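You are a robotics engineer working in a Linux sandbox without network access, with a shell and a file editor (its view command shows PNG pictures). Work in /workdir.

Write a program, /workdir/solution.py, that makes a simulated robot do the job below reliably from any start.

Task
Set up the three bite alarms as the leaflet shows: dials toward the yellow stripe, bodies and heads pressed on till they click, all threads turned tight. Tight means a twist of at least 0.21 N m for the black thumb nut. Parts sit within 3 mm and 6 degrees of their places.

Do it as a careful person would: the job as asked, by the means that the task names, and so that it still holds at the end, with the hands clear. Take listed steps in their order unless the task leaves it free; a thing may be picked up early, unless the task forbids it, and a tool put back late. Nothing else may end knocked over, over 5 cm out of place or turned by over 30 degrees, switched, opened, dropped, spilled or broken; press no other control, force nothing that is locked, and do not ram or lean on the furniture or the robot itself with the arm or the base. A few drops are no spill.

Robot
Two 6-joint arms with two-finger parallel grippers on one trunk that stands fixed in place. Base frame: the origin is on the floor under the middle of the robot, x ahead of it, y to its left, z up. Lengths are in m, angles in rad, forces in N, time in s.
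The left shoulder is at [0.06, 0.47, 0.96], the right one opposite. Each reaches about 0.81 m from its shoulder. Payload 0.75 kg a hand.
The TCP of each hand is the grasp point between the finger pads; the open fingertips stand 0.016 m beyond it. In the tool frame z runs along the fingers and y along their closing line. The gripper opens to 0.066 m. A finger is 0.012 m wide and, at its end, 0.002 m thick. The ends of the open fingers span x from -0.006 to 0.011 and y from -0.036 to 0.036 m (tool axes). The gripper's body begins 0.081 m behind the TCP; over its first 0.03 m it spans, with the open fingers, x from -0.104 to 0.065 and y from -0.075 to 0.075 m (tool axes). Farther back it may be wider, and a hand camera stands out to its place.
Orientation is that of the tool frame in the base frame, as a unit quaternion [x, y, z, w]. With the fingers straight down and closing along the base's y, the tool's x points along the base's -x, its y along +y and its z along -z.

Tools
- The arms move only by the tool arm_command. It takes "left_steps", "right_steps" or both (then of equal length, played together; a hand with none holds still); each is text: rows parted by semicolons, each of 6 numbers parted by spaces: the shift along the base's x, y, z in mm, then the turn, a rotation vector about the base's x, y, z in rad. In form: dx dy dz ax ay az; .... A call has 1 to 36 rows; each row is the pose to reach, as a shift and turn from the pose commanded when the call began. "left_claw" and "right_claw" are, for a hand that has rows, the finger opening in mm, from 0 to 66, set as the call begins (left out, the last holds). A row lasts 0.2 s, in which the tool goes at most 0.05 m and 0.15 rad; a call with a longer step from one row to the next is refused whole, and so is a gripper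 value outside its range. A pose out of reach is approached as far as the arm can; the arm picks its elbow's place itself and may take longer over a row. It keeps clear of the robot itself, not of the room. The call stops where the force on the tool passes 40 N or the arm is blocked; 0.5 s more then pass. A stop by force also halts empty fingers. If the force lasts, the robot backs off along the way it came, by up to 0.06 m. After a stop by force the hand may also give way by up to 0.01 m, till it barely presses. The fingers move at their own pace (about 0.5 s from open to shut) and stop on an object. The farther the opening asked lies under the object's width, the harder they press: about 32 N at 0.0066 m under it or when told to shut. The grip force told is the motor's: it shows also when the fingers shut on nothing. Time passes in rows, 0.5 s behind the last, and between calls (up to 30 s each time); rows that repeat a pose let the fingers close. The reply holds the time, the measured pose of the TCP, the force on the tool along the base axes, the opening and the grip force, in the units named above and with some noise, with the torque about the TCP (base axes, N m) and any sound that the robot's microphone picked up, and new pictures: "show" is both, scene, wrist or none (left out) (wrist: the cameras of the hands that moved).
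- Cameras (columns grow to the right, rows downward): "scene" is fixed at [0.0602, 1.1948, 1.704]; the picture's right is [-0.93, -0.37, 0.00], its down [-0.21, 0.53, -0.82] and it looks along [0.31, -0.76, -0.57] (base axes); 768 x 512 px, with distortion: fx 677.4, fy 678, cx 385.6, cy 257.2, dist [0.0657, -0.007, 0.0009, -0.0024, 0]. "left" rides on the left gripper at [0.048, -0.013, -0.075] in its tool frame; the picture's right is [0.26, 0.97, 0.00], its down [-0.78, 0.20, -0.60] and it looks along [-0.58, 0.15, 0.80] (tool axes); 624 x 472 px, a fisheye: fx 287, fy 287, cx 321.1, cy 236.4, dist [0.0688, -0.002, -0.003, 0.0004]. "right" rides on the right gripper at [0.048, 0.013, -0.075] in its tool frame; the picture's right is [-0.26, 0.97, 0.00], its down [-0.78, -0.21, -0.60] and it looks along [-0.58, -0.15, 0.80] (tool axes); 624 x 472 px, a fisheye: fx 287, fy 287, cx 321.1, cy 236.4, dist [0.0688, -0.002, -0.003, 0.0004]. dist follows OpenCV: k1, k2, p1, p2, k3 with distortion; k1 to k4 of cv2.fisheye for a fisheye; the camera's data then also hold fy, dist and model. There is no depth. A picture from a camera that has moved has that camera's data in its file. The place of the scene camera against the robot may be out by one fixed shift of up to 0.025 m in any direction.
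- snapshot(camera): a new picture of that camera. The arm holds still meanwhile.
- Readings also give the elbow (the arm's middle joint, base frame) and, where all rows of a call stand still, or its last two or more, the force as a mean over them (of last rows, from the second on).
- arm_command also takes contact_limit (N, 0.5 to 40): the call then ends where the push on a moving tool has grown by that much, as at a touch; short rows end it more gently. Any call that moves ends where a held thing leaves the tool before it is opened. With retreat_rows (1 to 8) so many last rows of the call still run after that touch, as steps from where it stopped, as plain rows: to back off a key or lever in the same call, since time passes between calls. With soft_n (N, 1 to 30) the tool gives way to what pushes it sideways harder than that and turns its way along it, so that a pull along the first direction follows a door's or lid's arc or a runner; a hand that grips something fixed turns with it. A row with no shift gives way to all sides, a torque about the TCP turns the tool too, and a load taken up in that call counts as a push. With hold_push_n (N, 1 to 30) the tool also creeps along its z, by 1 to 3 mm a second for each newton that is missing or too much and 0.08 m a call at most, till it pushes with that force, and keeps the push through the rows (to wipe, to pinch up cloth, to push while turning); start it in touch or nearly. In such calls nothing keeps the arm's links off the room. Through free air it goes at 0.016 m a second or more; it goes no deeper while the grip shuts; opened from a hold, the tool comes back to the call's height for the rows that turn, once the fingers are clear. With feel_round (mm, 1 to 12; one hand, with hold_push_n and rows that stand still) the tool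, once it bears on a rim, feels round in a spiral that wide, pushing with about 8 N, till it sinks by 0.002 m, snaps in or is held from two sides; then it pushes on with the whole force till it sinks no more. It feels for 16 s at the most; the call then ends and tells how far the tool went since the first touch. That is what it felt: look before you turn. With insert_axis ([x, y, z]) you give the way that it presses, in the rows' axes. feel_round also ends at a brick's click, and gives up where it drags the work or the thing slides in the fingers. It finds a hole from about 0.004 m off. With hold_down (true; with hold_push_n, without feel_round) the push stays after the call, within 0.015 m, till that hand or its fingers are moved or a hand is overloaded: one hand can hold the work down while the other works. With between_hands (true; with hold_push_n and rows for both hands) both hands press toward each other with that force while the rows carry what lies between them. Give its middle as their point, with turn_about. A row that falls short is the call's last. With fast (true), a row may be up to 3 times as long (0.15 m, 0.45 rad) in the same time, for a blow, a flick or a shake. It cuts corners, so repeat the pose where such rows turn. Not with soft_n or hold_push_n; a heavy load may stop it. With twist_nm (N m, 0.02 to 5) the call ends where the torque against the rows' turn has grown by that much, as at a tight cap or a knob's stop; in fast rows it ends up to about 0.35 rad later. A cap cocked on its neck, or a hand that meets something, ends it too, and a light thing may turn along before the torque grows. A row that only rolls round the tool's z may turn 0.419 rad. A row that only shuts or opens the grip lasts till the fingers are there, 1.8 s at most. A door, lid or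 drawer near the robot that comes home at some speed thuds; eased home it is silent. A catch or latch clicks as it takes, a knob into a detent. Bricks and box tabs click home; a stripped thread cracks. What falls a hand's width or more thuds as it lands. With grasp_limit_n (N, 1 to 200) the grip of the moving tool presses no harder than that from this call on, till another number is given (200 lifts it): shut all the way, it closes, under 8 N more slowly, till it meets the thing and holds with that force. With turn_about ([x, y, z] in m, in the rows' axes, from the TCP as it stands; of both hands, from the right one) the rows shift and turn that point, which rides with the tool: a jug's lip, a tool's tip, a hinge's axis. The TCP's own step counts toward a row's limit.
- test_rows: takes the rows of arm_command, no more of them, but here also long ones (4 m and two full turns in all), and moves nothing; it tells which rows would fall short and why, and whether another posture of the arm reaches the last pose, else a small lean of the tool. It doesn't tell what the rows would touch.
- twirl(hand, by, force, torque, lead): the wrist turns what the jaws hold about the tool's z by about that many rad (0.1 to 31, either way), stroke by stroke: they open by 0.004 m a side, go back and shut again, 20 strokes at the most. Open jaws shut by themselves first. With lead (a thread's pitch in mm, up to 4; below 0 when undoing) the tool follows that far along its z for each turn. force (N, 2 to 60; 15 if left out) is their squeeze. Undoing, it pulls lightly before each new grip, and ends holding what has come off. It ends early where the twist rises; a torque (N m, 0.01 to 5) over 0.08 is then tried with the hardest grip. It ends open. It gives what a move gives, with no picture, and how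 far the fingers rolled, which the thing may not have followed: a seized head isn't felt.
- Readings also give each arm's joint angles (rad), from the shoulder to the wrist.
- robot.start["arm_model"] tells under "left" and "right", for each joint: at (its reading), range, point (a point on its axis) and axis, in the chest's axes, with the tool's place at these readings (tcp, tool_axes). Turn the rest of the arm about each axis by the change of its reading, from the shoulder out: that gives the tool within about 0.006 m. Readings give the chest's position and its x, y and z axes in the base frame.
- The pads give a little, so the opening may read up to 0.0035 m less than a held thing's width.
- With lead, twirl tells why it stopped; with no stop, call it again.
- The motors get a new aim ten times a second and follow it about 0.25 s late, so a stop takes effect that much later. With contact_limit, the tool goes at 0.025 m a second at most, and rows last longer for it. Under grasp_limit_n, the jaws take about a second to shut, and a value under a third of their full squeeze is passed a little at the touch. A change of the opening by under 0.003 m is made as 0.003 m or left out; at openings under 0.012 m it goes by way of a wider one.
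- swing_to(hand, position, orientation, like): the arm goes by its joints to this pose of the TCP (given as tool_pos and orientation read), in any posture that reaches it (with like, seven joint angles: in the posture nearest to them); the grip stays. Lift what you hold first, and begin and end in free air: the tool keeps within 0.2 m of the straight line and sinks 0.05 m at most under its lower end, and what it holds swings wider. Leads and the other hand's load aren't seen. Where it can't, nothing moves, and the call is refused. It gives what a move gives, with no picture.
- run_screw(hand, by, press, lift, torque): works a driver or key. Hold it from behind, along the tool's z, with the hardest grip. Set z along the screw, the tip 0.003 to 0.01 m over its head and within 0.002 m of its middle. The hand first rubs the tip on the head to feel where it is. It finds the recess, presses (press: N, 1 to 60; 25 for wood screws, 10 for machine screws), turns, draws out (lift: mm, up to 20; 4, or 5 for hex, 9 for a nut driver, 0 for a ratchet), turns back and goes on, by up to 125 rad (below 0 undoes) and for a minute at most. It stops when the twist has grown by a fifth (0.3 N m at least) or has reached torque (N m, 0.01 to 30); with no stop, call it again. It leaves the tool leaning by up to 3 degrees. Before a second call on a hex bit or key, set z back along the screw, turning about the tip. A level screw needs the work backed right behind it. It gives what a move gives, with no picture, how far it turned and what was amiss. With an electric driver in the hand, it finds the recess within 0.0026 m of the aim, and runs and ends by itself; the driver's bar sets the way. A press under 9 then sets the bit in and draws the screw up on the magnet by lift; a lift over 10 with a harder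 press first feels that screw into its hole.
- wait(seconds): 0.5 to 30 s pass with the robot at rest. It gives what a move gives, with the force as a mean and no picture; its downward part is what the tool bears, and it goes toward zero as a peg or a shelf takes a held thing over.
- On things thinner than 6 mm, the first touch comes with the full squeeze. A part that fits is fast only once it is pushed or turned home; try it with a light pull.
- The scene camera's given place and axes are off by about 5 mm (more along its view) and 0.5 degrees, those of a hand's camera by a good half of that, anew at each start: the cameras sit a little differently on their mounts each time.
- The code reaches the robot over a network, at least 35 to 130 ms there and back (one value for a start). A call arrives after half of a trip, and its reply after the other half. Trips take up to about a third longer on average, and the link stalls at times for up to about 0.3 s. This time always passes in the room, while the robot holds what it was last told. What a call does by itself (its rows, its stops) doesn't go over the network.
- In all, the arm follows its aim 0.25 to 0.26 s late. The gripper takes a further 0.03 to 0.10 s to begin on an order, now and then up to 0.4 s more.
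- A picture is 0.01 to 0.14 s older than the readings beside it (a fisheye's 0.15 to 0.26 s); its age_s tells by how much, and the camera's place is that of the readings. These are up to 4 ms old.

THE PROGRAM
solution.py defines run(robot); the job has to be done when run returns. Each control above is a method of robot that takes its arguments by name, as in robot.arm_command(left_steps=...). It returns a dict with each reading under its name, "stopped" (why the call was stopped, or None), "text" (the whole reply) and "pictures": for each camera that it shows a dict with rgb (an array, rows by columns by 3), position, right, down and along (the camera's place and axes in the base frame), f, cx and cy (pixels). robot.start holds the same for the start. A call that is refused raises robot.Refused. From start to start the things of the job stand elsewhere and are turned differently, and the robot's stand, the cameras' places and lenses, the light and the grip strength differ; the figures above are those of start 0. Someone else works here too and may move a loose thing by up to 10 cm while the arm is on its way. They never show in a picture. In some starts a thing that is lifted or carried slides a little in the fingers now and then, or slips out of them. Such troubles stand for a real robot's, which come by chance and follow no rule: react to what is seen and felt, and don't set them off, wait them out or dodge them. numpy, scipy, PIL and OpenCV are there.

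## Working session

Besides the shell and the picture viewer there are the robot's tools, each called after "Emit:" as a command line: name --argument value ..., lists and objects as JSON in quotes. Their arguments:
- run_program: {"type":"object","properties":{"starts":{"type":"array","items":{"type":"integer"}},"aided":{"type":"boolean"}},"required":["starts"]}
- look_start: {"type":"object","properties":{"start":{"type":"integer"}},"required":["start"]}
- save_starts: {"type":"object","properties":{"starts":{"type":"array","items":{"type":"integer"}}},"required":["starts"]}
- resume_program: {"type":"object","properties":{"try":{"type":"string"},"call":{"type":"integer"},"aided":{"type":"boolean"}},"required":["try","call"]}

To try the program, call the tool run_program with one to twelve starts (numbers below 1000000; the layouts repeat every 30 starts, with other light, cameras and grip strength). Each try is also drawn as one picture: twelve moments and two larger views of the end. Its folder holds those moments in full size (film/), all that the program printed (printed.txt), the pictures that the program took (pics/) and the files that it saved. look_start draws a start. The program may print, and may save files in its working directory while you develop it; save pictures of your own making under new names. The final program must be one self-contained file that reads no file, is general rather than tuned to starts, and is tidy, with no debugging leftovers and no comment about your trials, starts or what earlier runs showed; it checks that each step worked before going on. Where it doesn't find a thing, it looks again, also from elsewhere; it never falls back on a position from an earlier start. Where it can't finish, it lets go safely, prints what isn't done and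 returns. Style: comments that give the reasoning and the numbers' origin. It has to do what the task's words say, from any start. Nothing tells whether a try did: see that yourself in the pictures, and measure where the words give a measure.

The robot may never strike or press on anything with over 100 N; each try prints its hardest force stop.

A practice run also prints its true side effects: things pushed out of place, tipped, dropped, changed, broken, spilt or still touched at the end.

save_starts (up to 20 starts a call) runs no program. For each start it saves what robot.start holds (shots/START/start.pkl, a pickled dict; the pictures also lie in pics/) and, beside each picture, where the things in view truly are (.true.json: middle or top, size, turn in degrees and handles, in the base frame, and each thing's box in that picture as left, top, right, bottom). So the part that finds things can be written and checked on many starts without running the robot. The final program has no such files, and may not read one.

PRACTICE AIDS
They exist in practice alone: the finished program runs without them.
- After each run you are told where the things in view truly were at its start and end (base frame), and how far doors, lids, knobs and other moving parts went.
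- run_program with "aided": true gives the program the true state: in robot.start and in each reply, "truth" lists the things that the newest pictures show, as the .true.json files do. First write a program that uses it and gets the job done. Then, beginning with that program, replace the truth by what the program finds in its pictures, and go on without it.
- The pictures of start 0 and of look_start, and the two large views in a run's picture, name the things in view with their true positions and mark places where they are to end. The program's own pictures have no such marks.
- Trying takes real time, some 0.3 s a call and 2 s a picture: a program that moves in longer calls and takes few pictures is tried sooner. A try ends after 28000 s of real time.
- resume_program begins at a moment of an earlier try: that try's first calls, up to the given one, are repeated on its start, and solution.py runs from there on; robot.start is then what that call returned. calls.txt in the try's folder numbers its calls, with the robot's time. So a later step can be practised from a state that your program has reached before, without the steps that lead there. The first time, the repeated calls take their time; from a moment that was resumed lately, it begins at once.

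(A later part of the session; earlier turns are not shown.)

```bash
cd /workdir; ls; wc -l src/*.py; cat src/a_base.py src/c_things.py
```

```text
dev
pics
runs
shots
solution.py
src
start0
   85 src/a_base.py
  126 src/b_shape.py
  154 src/c_things.py
  222 src/d_vision.py
   56 src/e_linkage.py
  196 src/f_arm.py
  322 src/g_room.py
   91 src/h_looking.py
  185 src/i_planning.py
  149 src/j_skills.py
  161 src/k_mounting.py
  106 src/z_job.py
 1853 total
import functools
import itertools
import math

import cv2
import numpy as np
from scipy.spatial import ConvexHull
from scipy.spatial.transform import Rotation

MM = 1e-3
DEG = np.pi / 180
EX, EY, EZ = np.eye(3)


# ---------------------------------------------------------------------------
# Poses
# ---------------------------------------------------------------------------

def turn(vector):
    """Rotation matrix of a rotation vector."""
    return cv2.Rodrigues(np.asarray(vector, float))[0]


def turn_of(matrix):
    """Rotation vector of a rotation matrix."""
    return Rotation.from_matrix(matrix).as_rotvec()


def unit(v):
    return v / (np.linalg.norm(v, axis=-1, keepdims=True) + 1e-12)


def angle_of(step):
    """The turn in a shift and turn, in degrees."""
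    return np.linalg.norm(step[3:]) / DEG


def wrap(angle, period=2 * np.pi):
    return (angle + period / 2) % period - period / 2


class Pose:
    """A place p and axes R.  `a @ b` chains poses or carries points."""

    def __init__(self, p=(0, 0, 0), R=np.eye(3)):
        self.p, self.R = np.array(p, float), R

    def __matmul__(self, other):
        if isinstance(other, Pose):
            return Pose(self.p + self.R @ other.p, self.R @ other.R)
        return np.asarray(other) @ self.R.T + self.p

    def __sub__(self, other):
        """Shift and turn (6 numbers) that lead from `other` to this pose."""
        return np.r_[self.p - other.p, turn_of(self.R @ other.R.T)]

    def __add__(self, step):
        """This pose after a shift (3 numbers) or a shift and turn (6)."""
        step = np.asarray(step, float)
        R = turn(step[3:]) @ self.R if len(step) == 6 else self.R
        return Pose(self.p + step[:3], R)

    @property
    def inv(self):
        return Pose(-self.p @ self.R, self.R.T)

    @property
    def yaw(self):
        return np.arctan2(self.R[1, 0] - self.R[0, 1], self.R[0, 0] + self.R[1, 1])

    @property
    def lean(self):
        return np.arccos(np.clip(self.R[2, 2], -1, 1))


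def upright(x, y, z, yaw=0.0):
    return Pose((x, y, z), turn(yaw * EZ))


def spread(shift_mm, turn_deg):
    """Covariance of a pose from its standard deviations."""
    return np.diag(np.r_[np.broadcast_to(shift_mm, 3) * MM,
                         np.broadcast_to(turn_deg, 3) * DEG] ** 2)


# ---------------------------------------------------------------------------
# The hand and the parts.  All sizes are in mm and were measured in close-up
# pictures.  A part's x is its thin side; dials and stripe lie toward -x.
# ---------------------------------------------------------------------------

POSTS_Y = (70, -70)                                   # sockets, and holes in the bar
PEGS_Y = {'red': 140, 'green': 0, 'blue': -140}       # pegs on the bar

# One finger as three convex pieces in the tool frame, y counted from its pad.
FINGER = (
    ((8.3, 0, 16.5), (-1.8, 0, 16.5), (8.3, 1.5, 16.5), (-1.8, 1.5, 16.5),
     (-28.5, 7.3, -58), (18, 6, -40), (19.8, 27.4, -42), (-20, 28, -58)),
    ((21, 6.3, -42), (25, 7, -48), (23, 7.6, -56), (18, 8, -62), (-28.5, 7.3, -58),
     (-20, 28, -58), (21, 31, -42), (25, 31, -48), (23, 31, -56), (18, 31, -62)),
    cuboid((-23, 18.5), (7.8, 31), (-85, -58)))


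def on_finger(corners, side, gap):
    return (np.array(corners, float) + (0, gap / 2 / MM, 0)) * (1, side, 1)


def finger_outline(gap):
    """The fingers' edges that their own camera sees against the room."""
    shape = Shape()
    for side in (-1, 1):
        front, back, heel, outer, knuckle = on_finger(
            ((8.3, 0, 16.5), (-1.8, 0, 16.5), (-27.2, 7, -55), (8.3, 1.5, 16.5), (19.8, 27.4, -42)),
            side, gap)
        inside = (front + back + heel + knuckle) / 4
        for a, b, part, weight in ((front, back, (0.15, 0.85), 3), (back, heel, (0.04, 0.9), 1),
                                   (outer, knuckle, (0.05, 0.6), 1)):
            normal = unit(np.array([48, 0, -75]) - a)
            shape.edge(a + part[0] * (b - a), a + part[1] * (b - a), (normal, -normal),
                       unit(inside - (a + b) / 2), ('black', 'black'), weight=weight)
    return shape.done()


@functools.lru_cache(None)
def fingers(gap_mm):
    """The fingers as solids, a little too large, so that no edge of theirs is taken for a part's."""
    shape = Shape()
    for side, corners in itertools.product((-1, 1), FINGER):
        shape.solid(on_finger(corners, side, gap_mm * MM), swell=0.8)
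    return shape.done()


@functools.lru_cache(None)
def hand(gap_mm):
    """All that rides with the tool: fingers, camera, the gripper's body as given, and the wrist."""
    shape = Shape()
    for side, corners in itertools.product((-1, 1), FINGER):
        shape.solid(on_finger(corners, side, gap_mm * MM), swell=0)
    shape.solid(cuboid((30, 66), both(33), (-81, -68)), swell=0)
    shape.solid(cuboid((-104, 65), both(75), (-111, -81)), swell=0)
    shape.solid(cuboid((-104, 50), both(50), (-230, -111)), swell=0)
    return shape.done()


def plate_shape():
    shape = Shape(4.0)
    shape.solid(cuboid(both(49.7), both(123.5), (0, 8)), 'plain',
                lambda m: m[2] < 0.1 or (m[0] > 49 and m[2] > 7.9), weight=0.4)
    stripe = level((-45.7, -30.9), both(95.2), 8)
    shape.patch(stripe, EZ, 'yellow', 'plain')
    shape.spacing = 2.5
    for y in POSTS_Y:
        shape.solid(cuboid(both(13.8), (y - 13.8, y + 13.8), (8, 39.6)), 'plain')
        shape.patch(level(both(8.2), (y - 8.2, y + 8.2), 39.6), EZ, 'black', 'plain', weight=0.4)
    shape.blob(stripe, 'yellow')
    return shape.done()


def post_shape():
    shape = Shape(rounding=0.3)
    # The lowest 24 mm count less, as the block hides them at first.
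    shape.solid(cuboid(both(8), both(8), (0, 24)), 'dull', lambda m: m[2] < 23.9, weight=0.35)
    shape.solid(cuboid(both(8), both(8), (24, 100)), 'dull', lambda m: m[2] > 24.1)
    shape.solid(disc(3.9, (100, 127), sides=16), 'any', lambda m: m[2] > 101, weight=0.5)
    shape.blob(cuboid(both(8), both(8), (24, 100)), 'black')
    return shape.done()


def block_shape():
    """The wooden stand that the posts come in."""
    shape = Shape(4.0)
    shape.solid(cuboid(both(25), both(60), (0, 30)), 'any')
    return shape.done()


def bar_shape():
    shape = Shape(3.0)
    shape.solid(cuboid(both(13), both(174.5), (0, 13.8)), 'plain', weight=0.5)
    for colour, y in PEGS_Y.items():
        for side in (-1, 1):
            shape.patch(level(both(10), (y + side * 13, y + side * 29.1), 13.8), EZ, colour, 'plain')
            shape.patch(facing(side * 13, (y - 30, y + 30), (1.5, 12.1)), side * EX, colour, 'plain')
        shape.solid(cuboid(both(5.25), (y - 5.25, y + 5.25), (13.8, 27)), 'plain', weight=0.4)
    for y in POSTS_Y:
        shape.patch(disc(4.9, [13.8], (0, y), 10), EZ, 'black', 'plain')
    for colour, side in itertools.product(('green', 'red', 'blue'), (-1, 1)):
        shape.blob(level(both(10), PEGS_Y[colour] + side * np.array([13, 29]), 13.8), colour)
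    return shape.done()


def nut_shape():
    shape = Shape(1.5, merit=0.58, rounding=1)   # any dark spot looks a little like a nut
    knob = disc(15, (4.5, 17.1))
    shape.solid(knob, 'dull')
    shape.solid(disc(9, (0, 4.5), sides=16), 'black', lambda m: m[2] < 4.4, weight=0.3)
    shape.patch(disc(4.3, [17.1], sides=10), EZ, 'dull', 'dull', weight=0.3)
    shape.blob(knob, 'dull')
    return shape.done()


def body_shape(colour):
    shape = Shape(rounding=1)
    case = cuboid(both(16), both(22), (0, 62.7))
    shape.solid(case, colour)
    shape.rounding = 0
    shape.solid(cuboid(both(12.5), both(17.55), (62.7, 66.6)), 'plain', lambda m: m[2] > 66.5, weight=0.4)
    shape.patch(level(both(12.5), both(17.55), 62.7), EZ, 'plain', colour, weight=0.4)
    shape.patch(level(both(9.8), both(14.2), 66.6), EZ, 'any', 'plain', weight=0.3)
    shape.patch(facing(-16.8, both(15), (8.4, 54.6)), -EX, 'plain', colour)
    shape.solid(cuboid((-19.5, -17.5), both(12), (37, 46)))   # the two dials
    shape.blob(case, colour, 'black')
    return shape.done()


def battery_shape():
    shape = Shape(merit=0.37, rounding=0.5)   # its orange stands out little from the wood
    top = cuboid(both(8.65), both(13.1), (28.4, 44.5))
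    shape.solid(top, 'orange', lambda m: m[2] > 28.5)
    shape.solid(cuboid(both(8.65), both(13.1), (0, 28.4)), 'black', lambda m: 0.1 < m[2] < 28.3)
    for side in (-1, 1):
        shape.patch(facing(side * 8.65, both(13.1), (3, 28.4)), side * EX, 'black', 'orange', (0, 2))
        for z, down in ((28.4, -EZ), (3, EZ)):
            shape.edge((-8.65, side * 13.1, z), (8.65, side * 13.1, z), (side * EY,) * 2, down,
                       ('black', 'orange'))
    shape.solid(cuboid(both(4), both(11), (44.5, 48)))
    shape.blob(top, 'orange')
    return shape.done()


def head_shape(colour):
    shape = Shape(merit=0.52, rounding=1)
    shape.solid(cuboid(both(16), both(22), (0, 33.3)), colour)
    shape.rounding = 0
    for side in (-1, 1):
        ear = np.r_[cuboid(both(8.5), (side * 6.3, side * 21.9), [33.3]),
                    cuboid(both(8.5), (side * 16.1, side * 21.9), [60.2])]
        shape.solid(ear, colour, lambda m: m[2] > 33.4, weight=0.5)
    shape.blob(np.vstack(shape.corners) / MM, colour)
    shape.solid(cuboid(both(6), both(7), (33.3, 44)))   # the roller between the ears
    return shape.done()
```

```bash
cd /workdir; cat src/z_job.py src/i_planning.py
```

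```text
# ---------------------------------------------------------------------------
# The job, in the leaflet's order
# ---------------------------------------------------------------------------

def turns(count, y, z):
    """A seat at y and z (mm) on its base, in each of the turns that look alike."""
    return [upright(0, y * MM, z * MM, 2 * np.pi * k / count) for k in range(count)]


class Job(Fitter):
    def steps(self):
        """Name, the things that will do, their places, and the way to mount them."""
        room = self.room
        for side, y in zip(('left', 'right'), POSTS_Y):
            yield side + ' post', room.posts, [Place(room.plate, s, 32) for s in turns(4, y, 8)], self.seat
        yield 'bar', [room.bar], [Place(room.plate, s, 27.5) for s in turns(1, 0, 108)], self.seat
        for side, post in zip(('left', 'right'), sorted(room.posts, key=lambda post: -post.pose.p[1])):
            yield side + ' nut', room.nuts, [Place(post, s, 14) for s in turns(12, 0, 114)], self.screw
        for colour, body in room.bodies.items():
            seats = turns(1, PEGS_Y[colour], 13.8)
            yield body.name, [body], [Place(room.bar, s, 14) for s in seats], self.snap
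        for colour, body in room.bodies.items():
            yield colour + ' battery', room.batteries, [Place(body, s, 26) for s in turns(1, 0, 40.6)], self.seat
        for colour, head in room.heads.items():
            # The head passes over the battery, which stands 22 mm out of the collar.
            seats = turns(1, 0, 62.7)
            yield head.name, [head], [Place(room.bodies[colour], s, 4, 26) for s in seats], self.snap

    def carry(self, cost, thing, arm, grasp, goal):
        if cost == np.inf:
            raise Trouble('no way to take the %s' % thing.name)
        self.take(arm, thing, grasp)
        self.put_down(arm, goal)

    def ease(self, thing, points):
        """The least cost of taking the thing where it stands, among these points."""
        return min([9] + [option[0] for option in options(self.arms, points, thing, thing.pose, thing.lift)])

    def make_way(self):
        """Move out the parts that the finished stand would shut in, nearest to the robot first."""
        room, stand = self.room, self.room.finished_stand()
        parts = [thing for thing in room.loose() if thing.pose and thing not in room.posts + [room.bar]]
        for thing in sorted(parts, key=lambda thing: thing.pose.p[0]):
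            if any(self.ease(thing, np.vstack([points, stand])) > self.ease(thing, points) + 1
                   for points in (room.points(room.loose()), room.points([thing]))):
                self.find(thing)
                self.unblock(thing)
                self.carry(*plan_aside(room, thing, room.bar))

    def unblock(self, thing):
        """If loose neighbours leave the fingers no room at the thing, move them aside."""
        room = self.room
        near = [other for other in room.loose() if other is not thing and other not in room.astray()
                and other.shape.distance(other.pose.inv @ thing.pose.p[None]) < 0.1]
        for other in sorted(near, key=lambda other: self.ease(thing, room.points([thing, other]))):
            if self.ease(thing, room.points([thing])) > self.ease(thing, room.points([thing] + near)) + 4:
                carry = plan_aside(room, other, thing)
                if carry[0] < np.inf:
                    self.carry(*carry)

    def bring(self, things, places):
        """Get one of these things into a hand that can mount it; returns that arm and the place."""
        room = self.room
        for _ in range(4):
            loose = [thing for thing in things if not thing.place]
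            if all(thing in room.astray() for thing in loose):
                self.find(loose[0])
            poses = [place.pose for place in places]
            carry = cost, thing, arm, grasp, goal = min(
                (plan(room, thing, poses, places[0].mouth + 0.01)
                 for thing in loose if thing not in room.astray()), key=lambda carry: carry[0])
            if cost == np.inf:
                self.unblock(thing)
            elif goal in poses:
                self.take(arm, thing, grasp)
                return arm, places[poses.index(goal)]
            else:
                self.carry(*carry)
        raise Trouble('no way to take the %s to its place' % things[0].name)

    def recover(self):
        """After trouble, get the hands empty."""
        for arm in self.arms:
            if arm.load:
                self.move(arm, arm.tool + 0.035 * EZ)
                self.set_aside(arm)

    def insist(self, name, action):
        for _ in range(6):
            try:
                self.recover()
                return action()
            except Trouble as trouble:
                print('%s: %s' % (name, trouble))
        raise Trouble('%s did not work out' % name)

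    def work(self):
        self.insist('survey', self.survey)
        self.insist('making way', self.make_way)
        for name, things, places, fasten in self.steps():
            self.insist(name, lambda: fasten(*self.bring(things, places)))
        self.park(self.busy)


def run(robot):
    Job(robot).work()
# ---------------------------------------------------------------------------
# Planning: which hand takes a thing how, and by which way it travels
# ---------------------------------------------------------------------------

class Grasp:
    """The tool's pose in a thing's frame, and the thing's width between the fingers."""

    def __init__(self, height, width, heading, tilt):
        self.pose = Pose(height * MM * EZ, pointing(tilt * DEG, heading * DEG)) @ Pose(-PINCH)
        self.width, self.tilt, self.height, self.heading = width * MM, tilt, height, heading
        self.opening = min(self.width + 0.022, OPEN)


def grasps(heights, widths):
    """Grasps at these heights (mm), with the width (mm) for each heading (degrees)."""
    return [Grasp(height, width, heading, tilt) for height in heights
            for heading, width in widths.items() for tilt in range(10, 71, 5)]


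def shortfall(value, good):
    return max(0.0, 1 - value / good) ** 2


class Space:
    """The free room for an arm's hand among these points of the things."""

    def __init__(self, arm, points):
        self.arm, self.points = arm, points

    def clearance(self, tool, gap, load=None):
        """Distance of the hand from the things; with a load, also of that and from the table."""
        near = self.points[np.linalg.norm(self.points - tool @ (0, 0, -0.08), axis=1) < 0.28]
        shape = hand(round(gap / MM))
        # The fingertips may come right down to the table.
        least = (tool @ shape.cloud[shape.cloud[:, 2] < 0])[:, 2].min()
        if len(near):
            least = min(least, shape.distance(tool.inv @ near))
        if load:
            pose = tool @ self.arm.grip
            least = min(least, (pose @ load.shape.cloud)[:, 2].min(),
                        load.shape.distance(pose.inv @ self.points))
        return least

    def strain(self, tool):
        """A cost for holding this pose: high near a straight elbow or wrist, endless beyond."""
        q = self.arm.joints(tool)
        # Nearer to straight than this, the robot's own solver falls short of the rows.
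        if q is None or q[2] - CRANK < 0.3 or q[4] < 0.3:
            return np.inf
        # A hard press needs an aim about 0.07 rad beyond where the shoulder stands.
        spare = np.abs(self.arm.limits - q[:, None]).min() - 0.07
        # A wrist nearer than 0.22 m brings the gripper's body against the robot's own.
        if spare < 0 or (tool @ (0, 0, -HAND))[0] < 0.22:
            return np.inf
        return (6 * shortfall(q[2] - CRANK, 0.8) + 3 * shortfall(q[4], 0.8) + 2 * shortfall(spare, 0.12)
                + 0.1 * q[3] ** 2 + 0.02 * q[5] ** 4)

    def cost(self, pose, hold, opening, rise):
        """What it costs to take or leave a thing at `pose`, with a straight way `rise` above it."""
        tool = pose @ hold
        cost = self.strain(tool)
        if cost == np.inf:
            return cost
        cost = max(cost, self.strain(tool + rise * EZ))
        # The camera should see the thing's foot: the picture ends 0.8 rad from its middle.
        _, down, ahead = (tool @ self.arm.mount).inv @ (pose.p - 0.01 * EZ)
        cost += 2 * ramp(math.atan2(-down, ahead), 0.65, 0.95)
        # The leaflet stands behind the parts, so the hand had best not reach far past them.
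        cost += 4 * ramp((tool @ hand(66).cloud)[:, 0].max(), 0.70, 0.76)
        for where in (tool, backed(tool), tool + rise * EZ):
            if cost < np.inf:
                clearance = self.clearance(where, opening)
                cost += 2 * shortfall(clearance, 0.02) if clearance > 0.003 else np.inf
        return cost if self.strain(backed(tool)) < np.inf else np.inf

    def route(self, goal, gap):
        """Joint angles to pass on the way to the angles `goal`, 15 mm clear of everything."""
        arm = self.arm
        ends = [arm.tool, arm.tool_at(goal)]
        leeway = [self.clearance(end, gap, arm.load) for end in ends]

        @functools.lru_cache(None)
        def margin(a, b):
            """By how much the straight joint move keeps its distance; near the ends less will do."""
            a, b = np.array(a), np.array(b)
            count = int(np.abs(b - a).max() / 0.04) + 2
            tools = [arm.tool_at(q) for q in np.linspace(a, b, count)]
            return min(self.clearance(tool, gap, arm.load) - min(
                0.015, *(room - 0.002 + 0.15 * np.linalg.norm(tool.p - end.p)
                         for room, end in zip(leeway, ends))) for tool in tools)

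        def detours(end, q):
            inward, back = unit((arm.shoulder - end.p) * (1, 1, 0)), unit(end.R[:, 2] * (-1, -1, 0))
            for shift in [up * EZ + far * inward for up, far in (
                    (0.04, 0), (0.02, 0.05), (0.08, 0.03), (0.03, 0.12), (0.14, 0.08), (0.12, 0.2),
                    (0.22, 0.15))] + [0.01 * EZ + 0.06 * back, 0.04 * EZ + 0.1 * back]:
                if self.strain(end + shift) < np.inf:
                    yield tuple(arm.joints(end + shift))
            yield tuple(q)

        routes = sorted(([tuple(arm.q), a, b, tuple(goal)] for a in detours(ends[0], arm.q)
                         for b in detours(ends[1], goal)),
                        key=lambda route: np.linalg.norm(np.diff(route, axis=0), axis=1).sum())
        for route in routes:
            if all(margin(*leg) >= 0 for leg in ((route[0:2]), route[2:4], route[1:3])):
                return [np.array(b) for a, b in zip(route, route[1:]) if a != b]
        raise Trouble('no free way')


def backed(tool):
    """Where the open hand stands before a grasp and after letting go: 45 mm back along its fingers."""
    return tool @ Pose(-0.045 * EZ)


def options(arms, points, thing, pose, rise):
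    """(cost, arm, grasp) for each way to hold the thing at this pose, the cheapest first."""
    found = [(Space(arm, points).cost(pose, grasp.pose, grasp.opening, rise), arm, grasp)
             for arm in arms for grasp in thing.grasps]
    return sorted((option for option in found if option[0] < np.inf), key=lambda option: option[0])


def varied(found):
    """The cheapest two options of each of the four best pairs of arm and heading."""
    kinds = {}
    for option in found:
        kinds.setdefault((option[1], option[2].heading), []).append(option)
    return [option for same in list(kinds.values())[:4] for option in same[:2]]


def free_spots(points, thing, half_width):
    """Poses on the table in front of the stand, with room for the fingers around them."""
    rows = np.arange(0.025 - half_width, 0.03 + half_width, 0.05)
    for x, y in itertools.product((0.33, 0.38, 0.43, 0.48), rows):
        if np.linalg.norm(points[:, :2] - (x, y), axis=1).min() > min(thing.shape.radius / 2, 0.02) + 0.03:
            for yaw in (-25, 0, 25):
                spot = upright(x, y, 0, yaw * DEG)
                if thing.shape.distance(spot.inv @ points) > 0.02:
                    yield spot


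def best_at(spot, found, points, weight=1):
    """The option that costs least if its grasp must also serve at this spot."""
    return min(((weight * cost + Space(arm, points).cost(spot, grasp.pose, grasp.opening, 0.03), arm, grasp)
                for cost, arm, grasp in found), key=lambda option: option[0])


def plan(room, thing, places, rise):
    """The next carry toward one of `places`: (cost, thing, arm, grasp, where it ends).

    No hand reaches both the far parts and all of the stand, and a grasp steep enough to get
    between other parts is too steep for the stand.  The thing is then put down on the way.
    """
    points = room.points([thing])
    takes = options(room.arms, points, thing, thing.pose, thing.lift)
    leaves = {place: options(room.arms, points, thing, place, rise) for place in places}
    # Placing needs the better posture, so it counts twice.
    plans = [(first + 2 * last, thing, arm, grasp, place) for first, arm, grasp in takes for place in places
             for last, other, same in leaves[place] if other is arm and same is grasp]
    leaves = sorted(sum(leaves.values(), []), key=lambda option: option[0])
    direct = min((carry[0] for carry in plans), default=np.inf)
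    if takes and leaves and direct > takes[0][0] + 2 * leaves[0][0] + thing.risk:
        for spot in free_spots(points, thing, 0.225):
            first, arm, grasp = best_at(spot, varied(takes), points)
            if first < np.inf:
                last = best_at(spot, varied(leaves), points, 2)[0]
                plans.append((first + last + thing.risk, thing, arm, grasp, spot))
    return min(plans, key=lambda carry: carry[0], default=(np.inf, thing, None, None, None))


def plan_aside(room, thing, other):
    """A carry, as above, to a spot where the thing is easy to take and out of the way to `other`."""
    points = room.points([thing])
    takes = varied(options(room.arms, points, thing, thing.pose, thing.lift))
    points = np.vstack([points, room.finished_stand()])
    ways = options(room.arms, room.points(room.loose()), other, other.pose, other.lift)[:6]
    reserved = np.vstack([points] + [other.pose @ backed(grasp.pose) @ hand(66).cloud for _, _, grasp in ways])
    # Most parts go onto the stand with the fingers about 55 degrees off upright.
    later = [(0, arm, grasp) for arm in room.arms for grasp in thing.grasps
             if grasp.heading == 0 and grasp.tilt == 55]
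    plans = []
    for spot in free_spots(reserved[reserved[:, 2] < 0.12], thing, 0.425) if takes else ():
        first, arm, grasp = best_at(spot, takes, points)
        plans.append((first + min(best_at(spot, later, points)[0], 3) + 2 * abs(spot.p[1]),
                      thing, arm, grasp, spot))
    return min(plans, key=lambda carry: carry[0], default=(np.inf, thing, None, None, None))
```

```bash
cd /workdir; cat src/j_skills.py src/k_mounting.py src/h_looking.py
```

```text
# ---------------------------------------------------------------------------
# Handling: looking round, taking, carrying and putting down
# ---------------------------------------------------------------------------

# Where an arm looks from: x and y (toward its own side) of the TCP, its height, the tilt and the roll.
# Together the pictures cover all that the arm can reach, and each spot from two sides.
VIEWS = ((0.40, 0.05, 0.22, 12, 0), (0.27, 0.15, 0.20, 0, 0), (0.42, 0.24, 0.21, 10, 0),
         (0.42, 0.44, 0.21, 10, 0), (0.54, 0.34, 0.21, 12, 0), (0.29, 0.40, 0.20, 0, 0),
         (0.53, 0.17, 0.23, 28, 0), (0.55, 0.52, 0.22, 12, 0),
         (0.64, 0.28, 0.19, 35, 150), (0.50, 0.18, 0.19, 30, 150), (0.58, 0.46, 0.19, 30, 150))
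REST = (0.30, 0.52, 0.28, 10, 0)


class Hands:
    def __init__(self, robot):
        self.room = Room(robot)
        self.arms = self.room.arms
        for arm in self.arms:
            arm.swing(self.posture(arm, REST))
        self.busy = None   # the arm that is away from its rest

    @staticmethod
    def posture(arm, view):
        x, y, z, tilt, roll = view
        return joints_for(Pose(np.array([x, arm.side * y, z]) - arm.shoulder,
                               pointing(tilt * DEG) @ about_z(arm.side * roll * DEG)))

    def look(self, arm):
        """Take in the picture that ended the arm's last move."""
        thing = arm.load
        if thing and arm.gap < 0.003:
            x, y, _ = (arm.tool @ arm.grip).p
            thing.pose, thing.held, thing.doubted, arm.load = upright(x, y, 0), False, True, None
            self.room.belief.assume(thing, standing(10, 10))
            raise Trouble('the %s slipped out of the fingers' % thing.name)
        self.room.see(arm)

    def move(self, arm, tool, **options):
        arm.go(tool, show=True, **options)
        self.look(arm)

    def travel(self, arm, q, look=True):
        """Take the arm to the joint angles q, clear of the things, with the other one at rest."""
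        if self.busy not in (None, arm):
            self.park(self.busy)
        self.busy = arm
        for _ in range(3):
            route = Space(arm, self.room.points()).route(q, arm.gap if arm.load else OPEN)
            arm.follow(route, claw=None if arm.load else OPEN, show=look)
            if look:
                self.look(arm)
            if not arm.stopped:
                return
        raise Trouble('the %s arm was stopped on its way' % arm.name)

    def park(self, arm):
        self.travel(arm, self.posture(arm, REST), look=False)
        self.busy = None

    def survey(self):
        """Look from place after place until everything has been found."""
        for views in (VIEWS[:5], VIEWS[5:]):
            for arm in sorted(self.arms, key=lambda arm: arm is not self.busy):
                for view in views:
                    if not all(thing.pose for thing in self.room.things):
                        self.travel(arm, self.posture(arm, view))

    def find(self, thing):
        """Look for a thing gone astray, first from where its last place shows best."""
        def remoteness(option):
            arm, view = option
            # The camera looks at the table about 0.12 m ahead of the fingers.
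            ahead = np.array([view[0] + 0.12 * (view[4] == 0), arm.side * view[1]])
            return np.linalg.norm(ahead - thing.pose.p[:2]) if thing.pose else -arm.side

        for count, (arm, view) in enumerate(sorted(itertools.product(self.arms, VIEWS), key=remoteness)):
            if thing not in self.room.astray():
                return
            if count == 6:
                thing.pose = None   # it may be anywhere
            self.travel(arm, self.posture(arm, view))
        if thing in self.room.astray():
            raise Trouble('the %s is nowhere to be seen' % thing.name)

    def take(self, arm, thing, grasp):
        planned = thing.pose

        def goal():
            """The tool's pose for the grasp, as long as the thing stays where the plan has it."""
            if thing.doubted or np.linalg.norm(thing.pose @ thing.shape.middle
                                               - planned @ thing.shape.middle) > 0.012:
                raise Trouble('the %s is not where it was' % thing.name)
            return thing.pose @ grasp.pose

        self.travel(arm, arm.reach(backed(goal())))
        thing.doubted |= thing.state != 'seen'
        self.move(arm, goal(), claw=grasp.opening)
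        try:
            for _ in range(3):
                off = (goal() @ Pose(PINCH)) - (arm.tool @ Pose(PINCH))
                # Along the pads the grasp must be right; across them the fingers centre the thing.
                if (np.abs(off[:3] @ arm.tool.R) < (0.002, 0.003, 0.0025)).all() and angle_of(off) < 2.5:
                    break
                self.move(arm, goal())
            arm.set_claw(0, 5)
            # The pads give, so the opening reads up to 3.5 mm under the width.
            if not -0.005 < arm.gap - grasp.width < 0.002:
                raise Trouble('the fingers missed the %s' % thing.name)
        except Trouble:
            self.draw_back(arm, grasp.opening)
            raise
        # The fingers centre the thing and square it up to their pads.
        slip = (arm.tool.inv @ thing.pose @ grasp.pose) - Pose()
        arm.grip = (Pose() + slip * (1, 0, 1, 0, 1, 0)) @ grasp.pose.inv
        arm.load, arm.grip_cov, thing.held = thing, spread(2, 3), True
        self.move(arm, arm.tool + thing.lift * EZ)

    def draw_back(self, arm, gap):
        """Open the fingers, which takes them up to four rows, and draw them back."""
        arm.send([arm.neutral], rest=1)
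        self.move(arm, backed(arm.tool), claw=gap, wait=4)

    def let_go(self, arm, pose, base=None):
        """Leave the held thing at this pose, on the table or on a base, and look at it."""
        thing = arm.load
        thing.pose, thing.held, arm.load = pose, False, None
        if base:
            self.room.belief.tie(thing, base, spread((1, 1, 2), 1.5))
        else:
            self.room.belief.assume(thing, standing(3, 3))
        self.draw_back(arm, arm.gap + 0.018)

    def put_down(self, arm, spot):
        self.travel(arm, arm.reach((spot + 0.015 * EZ) @ arm.grip.inv))
        for depth in (0.002, 0.005, 0.008):
            self.move(arm, (spot + -depth * EZ) @ arm.grip.inv, push=1)
            pose = arm.tool @ arm.grip
            if pose.p[2] < 0.002:
                break
        self.let_go(arm, upright(*pose.p[:2], 0, pose.yaw))

    def set_aside(self, arm):
        """Put the held thing on the best free spot that can be reached with the grip as it is."""
        space = Space(arm, self.room.points())
        spot = min(free_spots(space.points, arm.load, 0.425), default=None,
                   key=lambda spot: space.cost(spot, arm.grip.inv, arm.gap + 0.018, 0.03))
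        if not spot:
            raise Trouble('no room to put the %s down' % arm.load.name)
        self.put_down(arm, spot)
# ---------------------------------------------------------------------------
# Mounting: getting a held part into its place and making it fast
# ---------------------------------------------------------------------------

# Offsets (mm, along the view and across it) of one try after another; distance is seen least well.
PECKS = ((0, 0), (0, 0), (-1.5, 0), (1.5, 0), (0, 1), (0, -1), (-3, 0), (3, 0), (-1.5, -1), (1.5, 1),
         (-1.5, 1), (1.5, -1), (0, 2), (0, -2))

TWIST = 0.35   # N m: the 0.21 asked for, and room for the error of a torque reckoned from the motors
PITCH = 1.25 * MM   # of the studs' M8 thread


class Place:
    """Where a part belongs: at `seat` on its base, after going `depth` mm into or over it.

    It may first touch something at `mouth` mm over the seat.
    """

    def __init__(self, base, seat, depth, mouth=None):
        self.base, self.seat = base, seat
        self.depth, self.mouth = depth * MM, (mouth or depth) * MM

    @property
    def pose(self):
        return self.base.pose @ self.seat

    def holds(self, pose):
        """Well within the 3 mm and 6 degrees that the task allows."""
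        off = pose - self.pose
        return np.linalg.norm(off[:2]) < 0.003 and off[2] < 0.0022 and angle_of(off) < 5


class Fitter(Hands):
    @staticmethod
    def over(arm, place, height):
        """The tool's pose that holds the load this high over its place."""
        return (place.pose + height * EZ) @ arm.grip.inv

    def offset(self, arm, place):
        """Look, and tell how the load lies from its place.  A touch may have shifted the grip."""
        arm.grip_cov = arm.grip_cov + spread(0.5, 1)
        self.look(arm)
        return (arm.tool @ arm.grip) - place.pose

    def hover(self, arm, place):
        self.travel(arm, arm.reach(self.over(arm, place, place.mouth + 0.016)))
        for _ in range(3):
            off = (arm.tool @ arm.grip) - place.pose
            if np.linalg.norm(off[:2]) < 0.003 and angle_of(off) < 2:
                return
            self.move(arm, self.over(arm, place, place.mouth + 0.008))

    def enter(self, arm, place):
        """Peck the load into its place: down lightly, to and fro on the rim, look, and up again."""
        self.hover(arm, place)
        ahead = unit(arm.tool.R[:, 2] * (1, 1, 0))
        across = np.cross(EZ, ahead)
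        # Only toward the shoulder and back is the arm stiff enough to slide a thing on the rim.
        outward = unit((arm.tool.p - arm.shoulder) * (1, 1, 0))
        top, bias = place.mouth - place.depth + 0.005, np.zeros(3)
        for far, aside in PECKS:
            shift = (far * ahead + aside * across) * MM
            rim = self.over(arm, place, place.depth) + (shift + bias)
            path = [rim + top * EZ] + [rim + (out * outward + up * EZ) * MM
                                       for out, up in ((0, 2), (1, -2.5), (-2.5, -3), (0, -3.5))]
            arm.follow([arm.reach(tool) for tool in path], push=3, slow=3, show=True)
            off = self.offset(arm, place)
            if off[2] < place.depth - min(0.0035, place.depth / 3):
                return
            # Where it landed off its aim, the next aim makes up for half of that.
            top, bias = 0.005, np.clip(bias + 0.5 * (shift - off[:3]) * (1, 1, 0), -0.003, 0.003)
        raise Trouble('the %s does not go in' % arm.load.name)

    def press(self, arm, place, force, **options):
        """Press toward the seat.  The aim only ever goes down, or the part might come out again."""
        arm.send([arm.pressing(arm.reach(self.over(arm, place, 0)), force)], rest=3, **options)

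    def leave(self, arm, place):
        """Let go of a part that is in its place, and see that it stays there."""
        thing = arm.load
        self.let_go(arm, arm.tool @ arm.grip, place.base)
        if thing.state == 'seen' and not place.holds(thing.pose):
            raise Trouble('the %s does not sit right' % thing.name)
        thing.place = place

    def seat(self, arm, place):
        """Posts, bar and batteries only slide home, but may sit tight."""
        self.enter(arm, place)
        for force in (6, 14, 22, 28):
            self.press(arm, place, force, show=True)
            self.offset(arm, place)
            if place.holds(arm.tool @ arm.grip):
                return self.leave(arm, place)
        raise Trouble('the %s does not go home' % arm.load.name)

    def snap(self, arm, place):
        """Bodies and heads click at 5 to 25 N; the push grows until one is heard."""
        clicks = arm.clicks
        self.enter(arm, place)
        for force in (10, 16, 21, 26, 30, 34):
            if arm.clicks == clicks and not arm.stopped:
                self.press(arm, place, force)
        arm.send([arm.neutral], show=True)
        self.offset(arm, place)
        if arm.clicks == clicks:
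            raise Trouble('the %s does not click' % arm.load.name)
        self.leave(arm, place)

    def screw(self, arm, place):
        """Set the nut on its stud and turn it down, stroke by stroke, until it is tight."""
        nut = arm.load
        self.enter(arm, place)
        self.let_go(arm, Pose(np.r_[place.pose.p[:2], (arm.tool @ arm.grip).p[2]]), place.base)
        nut.place = place
        try:
            self.tighten(arm, nut)
        except Trouble:
            nut.place = None
            raise

    def sweep(self, arm, nut):
        """The tilt that lets the hand swing farthest round the nut, and that swing's headings."""
        space = Space(arm, self.room.points([nut] + self.room.posts))
        best = []
        for tilt in range(30, 66, 5):
            grasps = [Grasp(13, 30, heading, tilt) for heading in range(100, -101, -5)]
            for free, run in itertools.groupby(grasps, lambda grasp: space.cost(
                    Pose(nut.place.pose.p + 0.004 * EZ), grasp.pose, 0.046, 0) < 5):
                best = max(best, list(run) * int(free), key=len)
        if len(best) < 5:
            raise Trouble('no room to turn the nut')
        return best

    def tighten(self, arm, nut):
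        """The tool cannot stand upright this far out, so the whole hand swings round the nut."""
        grasps = self.sweep(arm, nut)

        def arc(some, sink=0.0):
            return [arm.reach(Pose(nut.pose.p - sink * EZ) @ grasp.pose) for grasp in some]

        self.travel(arm, arm.reach(backed(Pose(nut.pose.p) @ grasps[0].pose)))
        self.move(arm, Pose(nut.pose.p) @ grasps[0].pose, claw=0.046)
        stroke = (grasps[0].heading - grasps[-1].heading) / 360
        stops = 0
        # The nut starts 7.5 mm over its seat; two more turns allow for fingers that slip.
        for count in range(int((0.0075 / PITCH + 2) / stroke) + 3):
            low = (nut.pose - nut.place.pose)[2] < 0.002
            arm.set_claw(0, 2)
            arm.follow(arc(grasps[::2] + grasps[-1:], 0.001), push=0, slow=1 + low, twist_nm=TWIST)
            stops = stops + 1 if arm.stopped and arm.gap > 0.025 else 0
            heading = np.arctan2(arm.tool.R[1, 2], arm.tool.R[0, 2]) / DEG
            self.room.belief.loosen(nut, spread((0.1, 0.1, 0.5), 0.1))
            arm.send([arm.neutral], claw=0.046, rest=2)
            show = bool(low or stops or count % 3 == 2)
            arm.follow(arc([g for g in grasps[::-2] if g.heading > heading] + grasps[:1]), show=show)
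            if show:
                self.look(arm)
            if stops >= 2 and nut.place.holds(Pose(nut.pose.p, nut.place.pose.R)):
                return self.move(arm, backed(arm.tool))
        self.move(arm, backed(arm.tool))
        raise Trouble('the nut does not get tight')
class Room:
    """The arms, the things, and the pictures that keep their places known."""

    def __init__(self, robot):
        self.robot = robot
        self.arms = [Arm(robot, 'left'), Arm(robot, 'right')]
        post, nut, battery = post_shape(), nut_shape(), battery_shape()
        self.plate = Thing('plate', plate_shape())
        self.bar = Thing('bar', bar_shape())
        self.posts = [Thing('post', post, np.pi / 2) for _ in POSTS_Y]
        self.nuts = [Thing('nut', nut, 0.1) for _ in POSTS_Y]
        self.bodies = {c: Thing(c + ' body', body_shape(c), colour=c) for c in PEGS_Y}
        self.batteries = [Thing('battery', battery, np.pi) for _ in PEGS_Y]
        self.heads = {c: Thing(c + ' head', head_shape(c), np.pi, c) for c in PEGS_Y}
        self.things = [self.plate, self.bar, *self.bodies.values(), *self.heads.values(),
                       *self.posts, *self.batteries, *self.nuts]
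        self.block = Thing('block', block_shape())
        for thing in self.posts:
            thing.rests = [Pose(0.006 * EZ)]   # the floor of the block's holes
            thing.grasps, thing.lift = grasps((60, 85), dict.fromkeys((0, 90, 180, -90), 16)), 0.04
            thing.risk = 8   # standing free, it tips at 8 degrees
        self.bar.grasps = grasps([21], {0: 10.5})   # by its middle peg
        for thing in self.nuts:
            thing.grasps = grasps([12.5], dict.fromkeys(range(-75, 76, 15), 30))
        for thing in self.bodies.values():
            thing.grasps = grasps((40, 52), {0: 44, 180: 44})
        for thing in self.batteries:
            thing.grasps = grasps([38], {0: 26.2, 180: 26.2, 90: 17.5, -90: 17.5})
        for thing in self.heads.values():
            thing.grasps = grasps([26], {0: 44, 180: 44, 90: 32, -90: 32})
        self.belief = Belief(self.arms, self.things)
        for arm in self.arms:
            self.mount_camera(arm, robot.start['pictures'][arm.name])

    def mount_camera(self, arm, data):
        """Balance the camera's colours on the table, and find its true place from the fingers."""
        r, g, b = np.moveaxis(data['rgb'].astype(float), -1, 0)
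        wood = (r > g) & (g > b) & (r - b > 0.25 * r) & (r > 70)
        arm.balance = (WOOD / np.median(data['rgb'][wood], 0)).astype(np.float32)
        axes = Rotation.from_matrix(np.array([data['right'], data['down'], data['along']]).T)
        tool = Pose(arm.reply[arm.name + '_tool_pos'],
                    Rotation.from_quat(arm.reply[arm.name + '_orientation']).as_matrix())
        told = Pose(data['position'], axes.as_matrix()).inv @ tool
        picture, outline = Picture(data, arm.balance), finger_outline(arm.gap)
        tries = [Item(outline, told + depth * MM * EZ, spread(3, 0.3), True) for depth in range(-8, 9, 4)]
        for item in tries:
            fit(picture, [item], reach=18)
        arm.mount = max(tries, key=lambda item: item.match).pose.inv

    def place_block(self):
        """The block shows too little against the table; it lies under the two posts, square to them."""
        a, b = sorted(self.posts, key=lambda post: post.pose.p[1])
        x, y, _ = b.pose.p - a.pose.p
        self.block.pose = upright(*(a.pose.p + b.pose.p)[:2] / 2, 0, math.atan2(-x, y))
        for post in self.posts:
            post.pose = Pose(post.pose.p, self.block.pose.R)
            self.belief.loosen(post, spread(0.5, 1))

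    def points(self, without=()):
        """Points on all the things that a hand must keep clear of."""
        return np.vstack([thing.pose @ thing.shape.cloud for thing in self.things + [self.block]
                          if thing.pose and not thing.held and thing not in without] + [-9 * EZ])

    def finished_stand(self):
        """Points on the stand as it will be with everything mounted."""
        parts = [(self.posts[0], y, 8) for y in POSTS_Y] + [(self.bar, 0, 108)]
        for colour, y in PEGS_Y.items():
            parts += [(self.bodies[colour], y, 122), (self.heads[colour], y, 184)]
        return np.vstack([self.plate.pose @ (thing.shape.cloud + np.array([0, y, z]) * MM)
                          for thing, y, z in parts])

    def loose(self):
        return [thing for thing in self.things if not (thing.held or thing.place or thing is self.plate)]

    def astray(self):
        """The things whose place is not known."""
        return [thing for thing in self.things
                if not thing.pose or (thing.doubted and thing in self.loose())]

    def see(self, arm):
        """Take in the picture of the arm's last call, and search it for the things gone astray."""
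        sight = Sight(self, arm, arm.picture)
        self.belief.moved(arm)
        if arm.load:
            sight.check_load()
        for thing in self.things:
            if thing.pose and not thing.held:
                sight.check(thing)
        sight.search(self.astray())
        if not self.block.pose and all(post.pose for post in self.posts):
            self.place_block()
```

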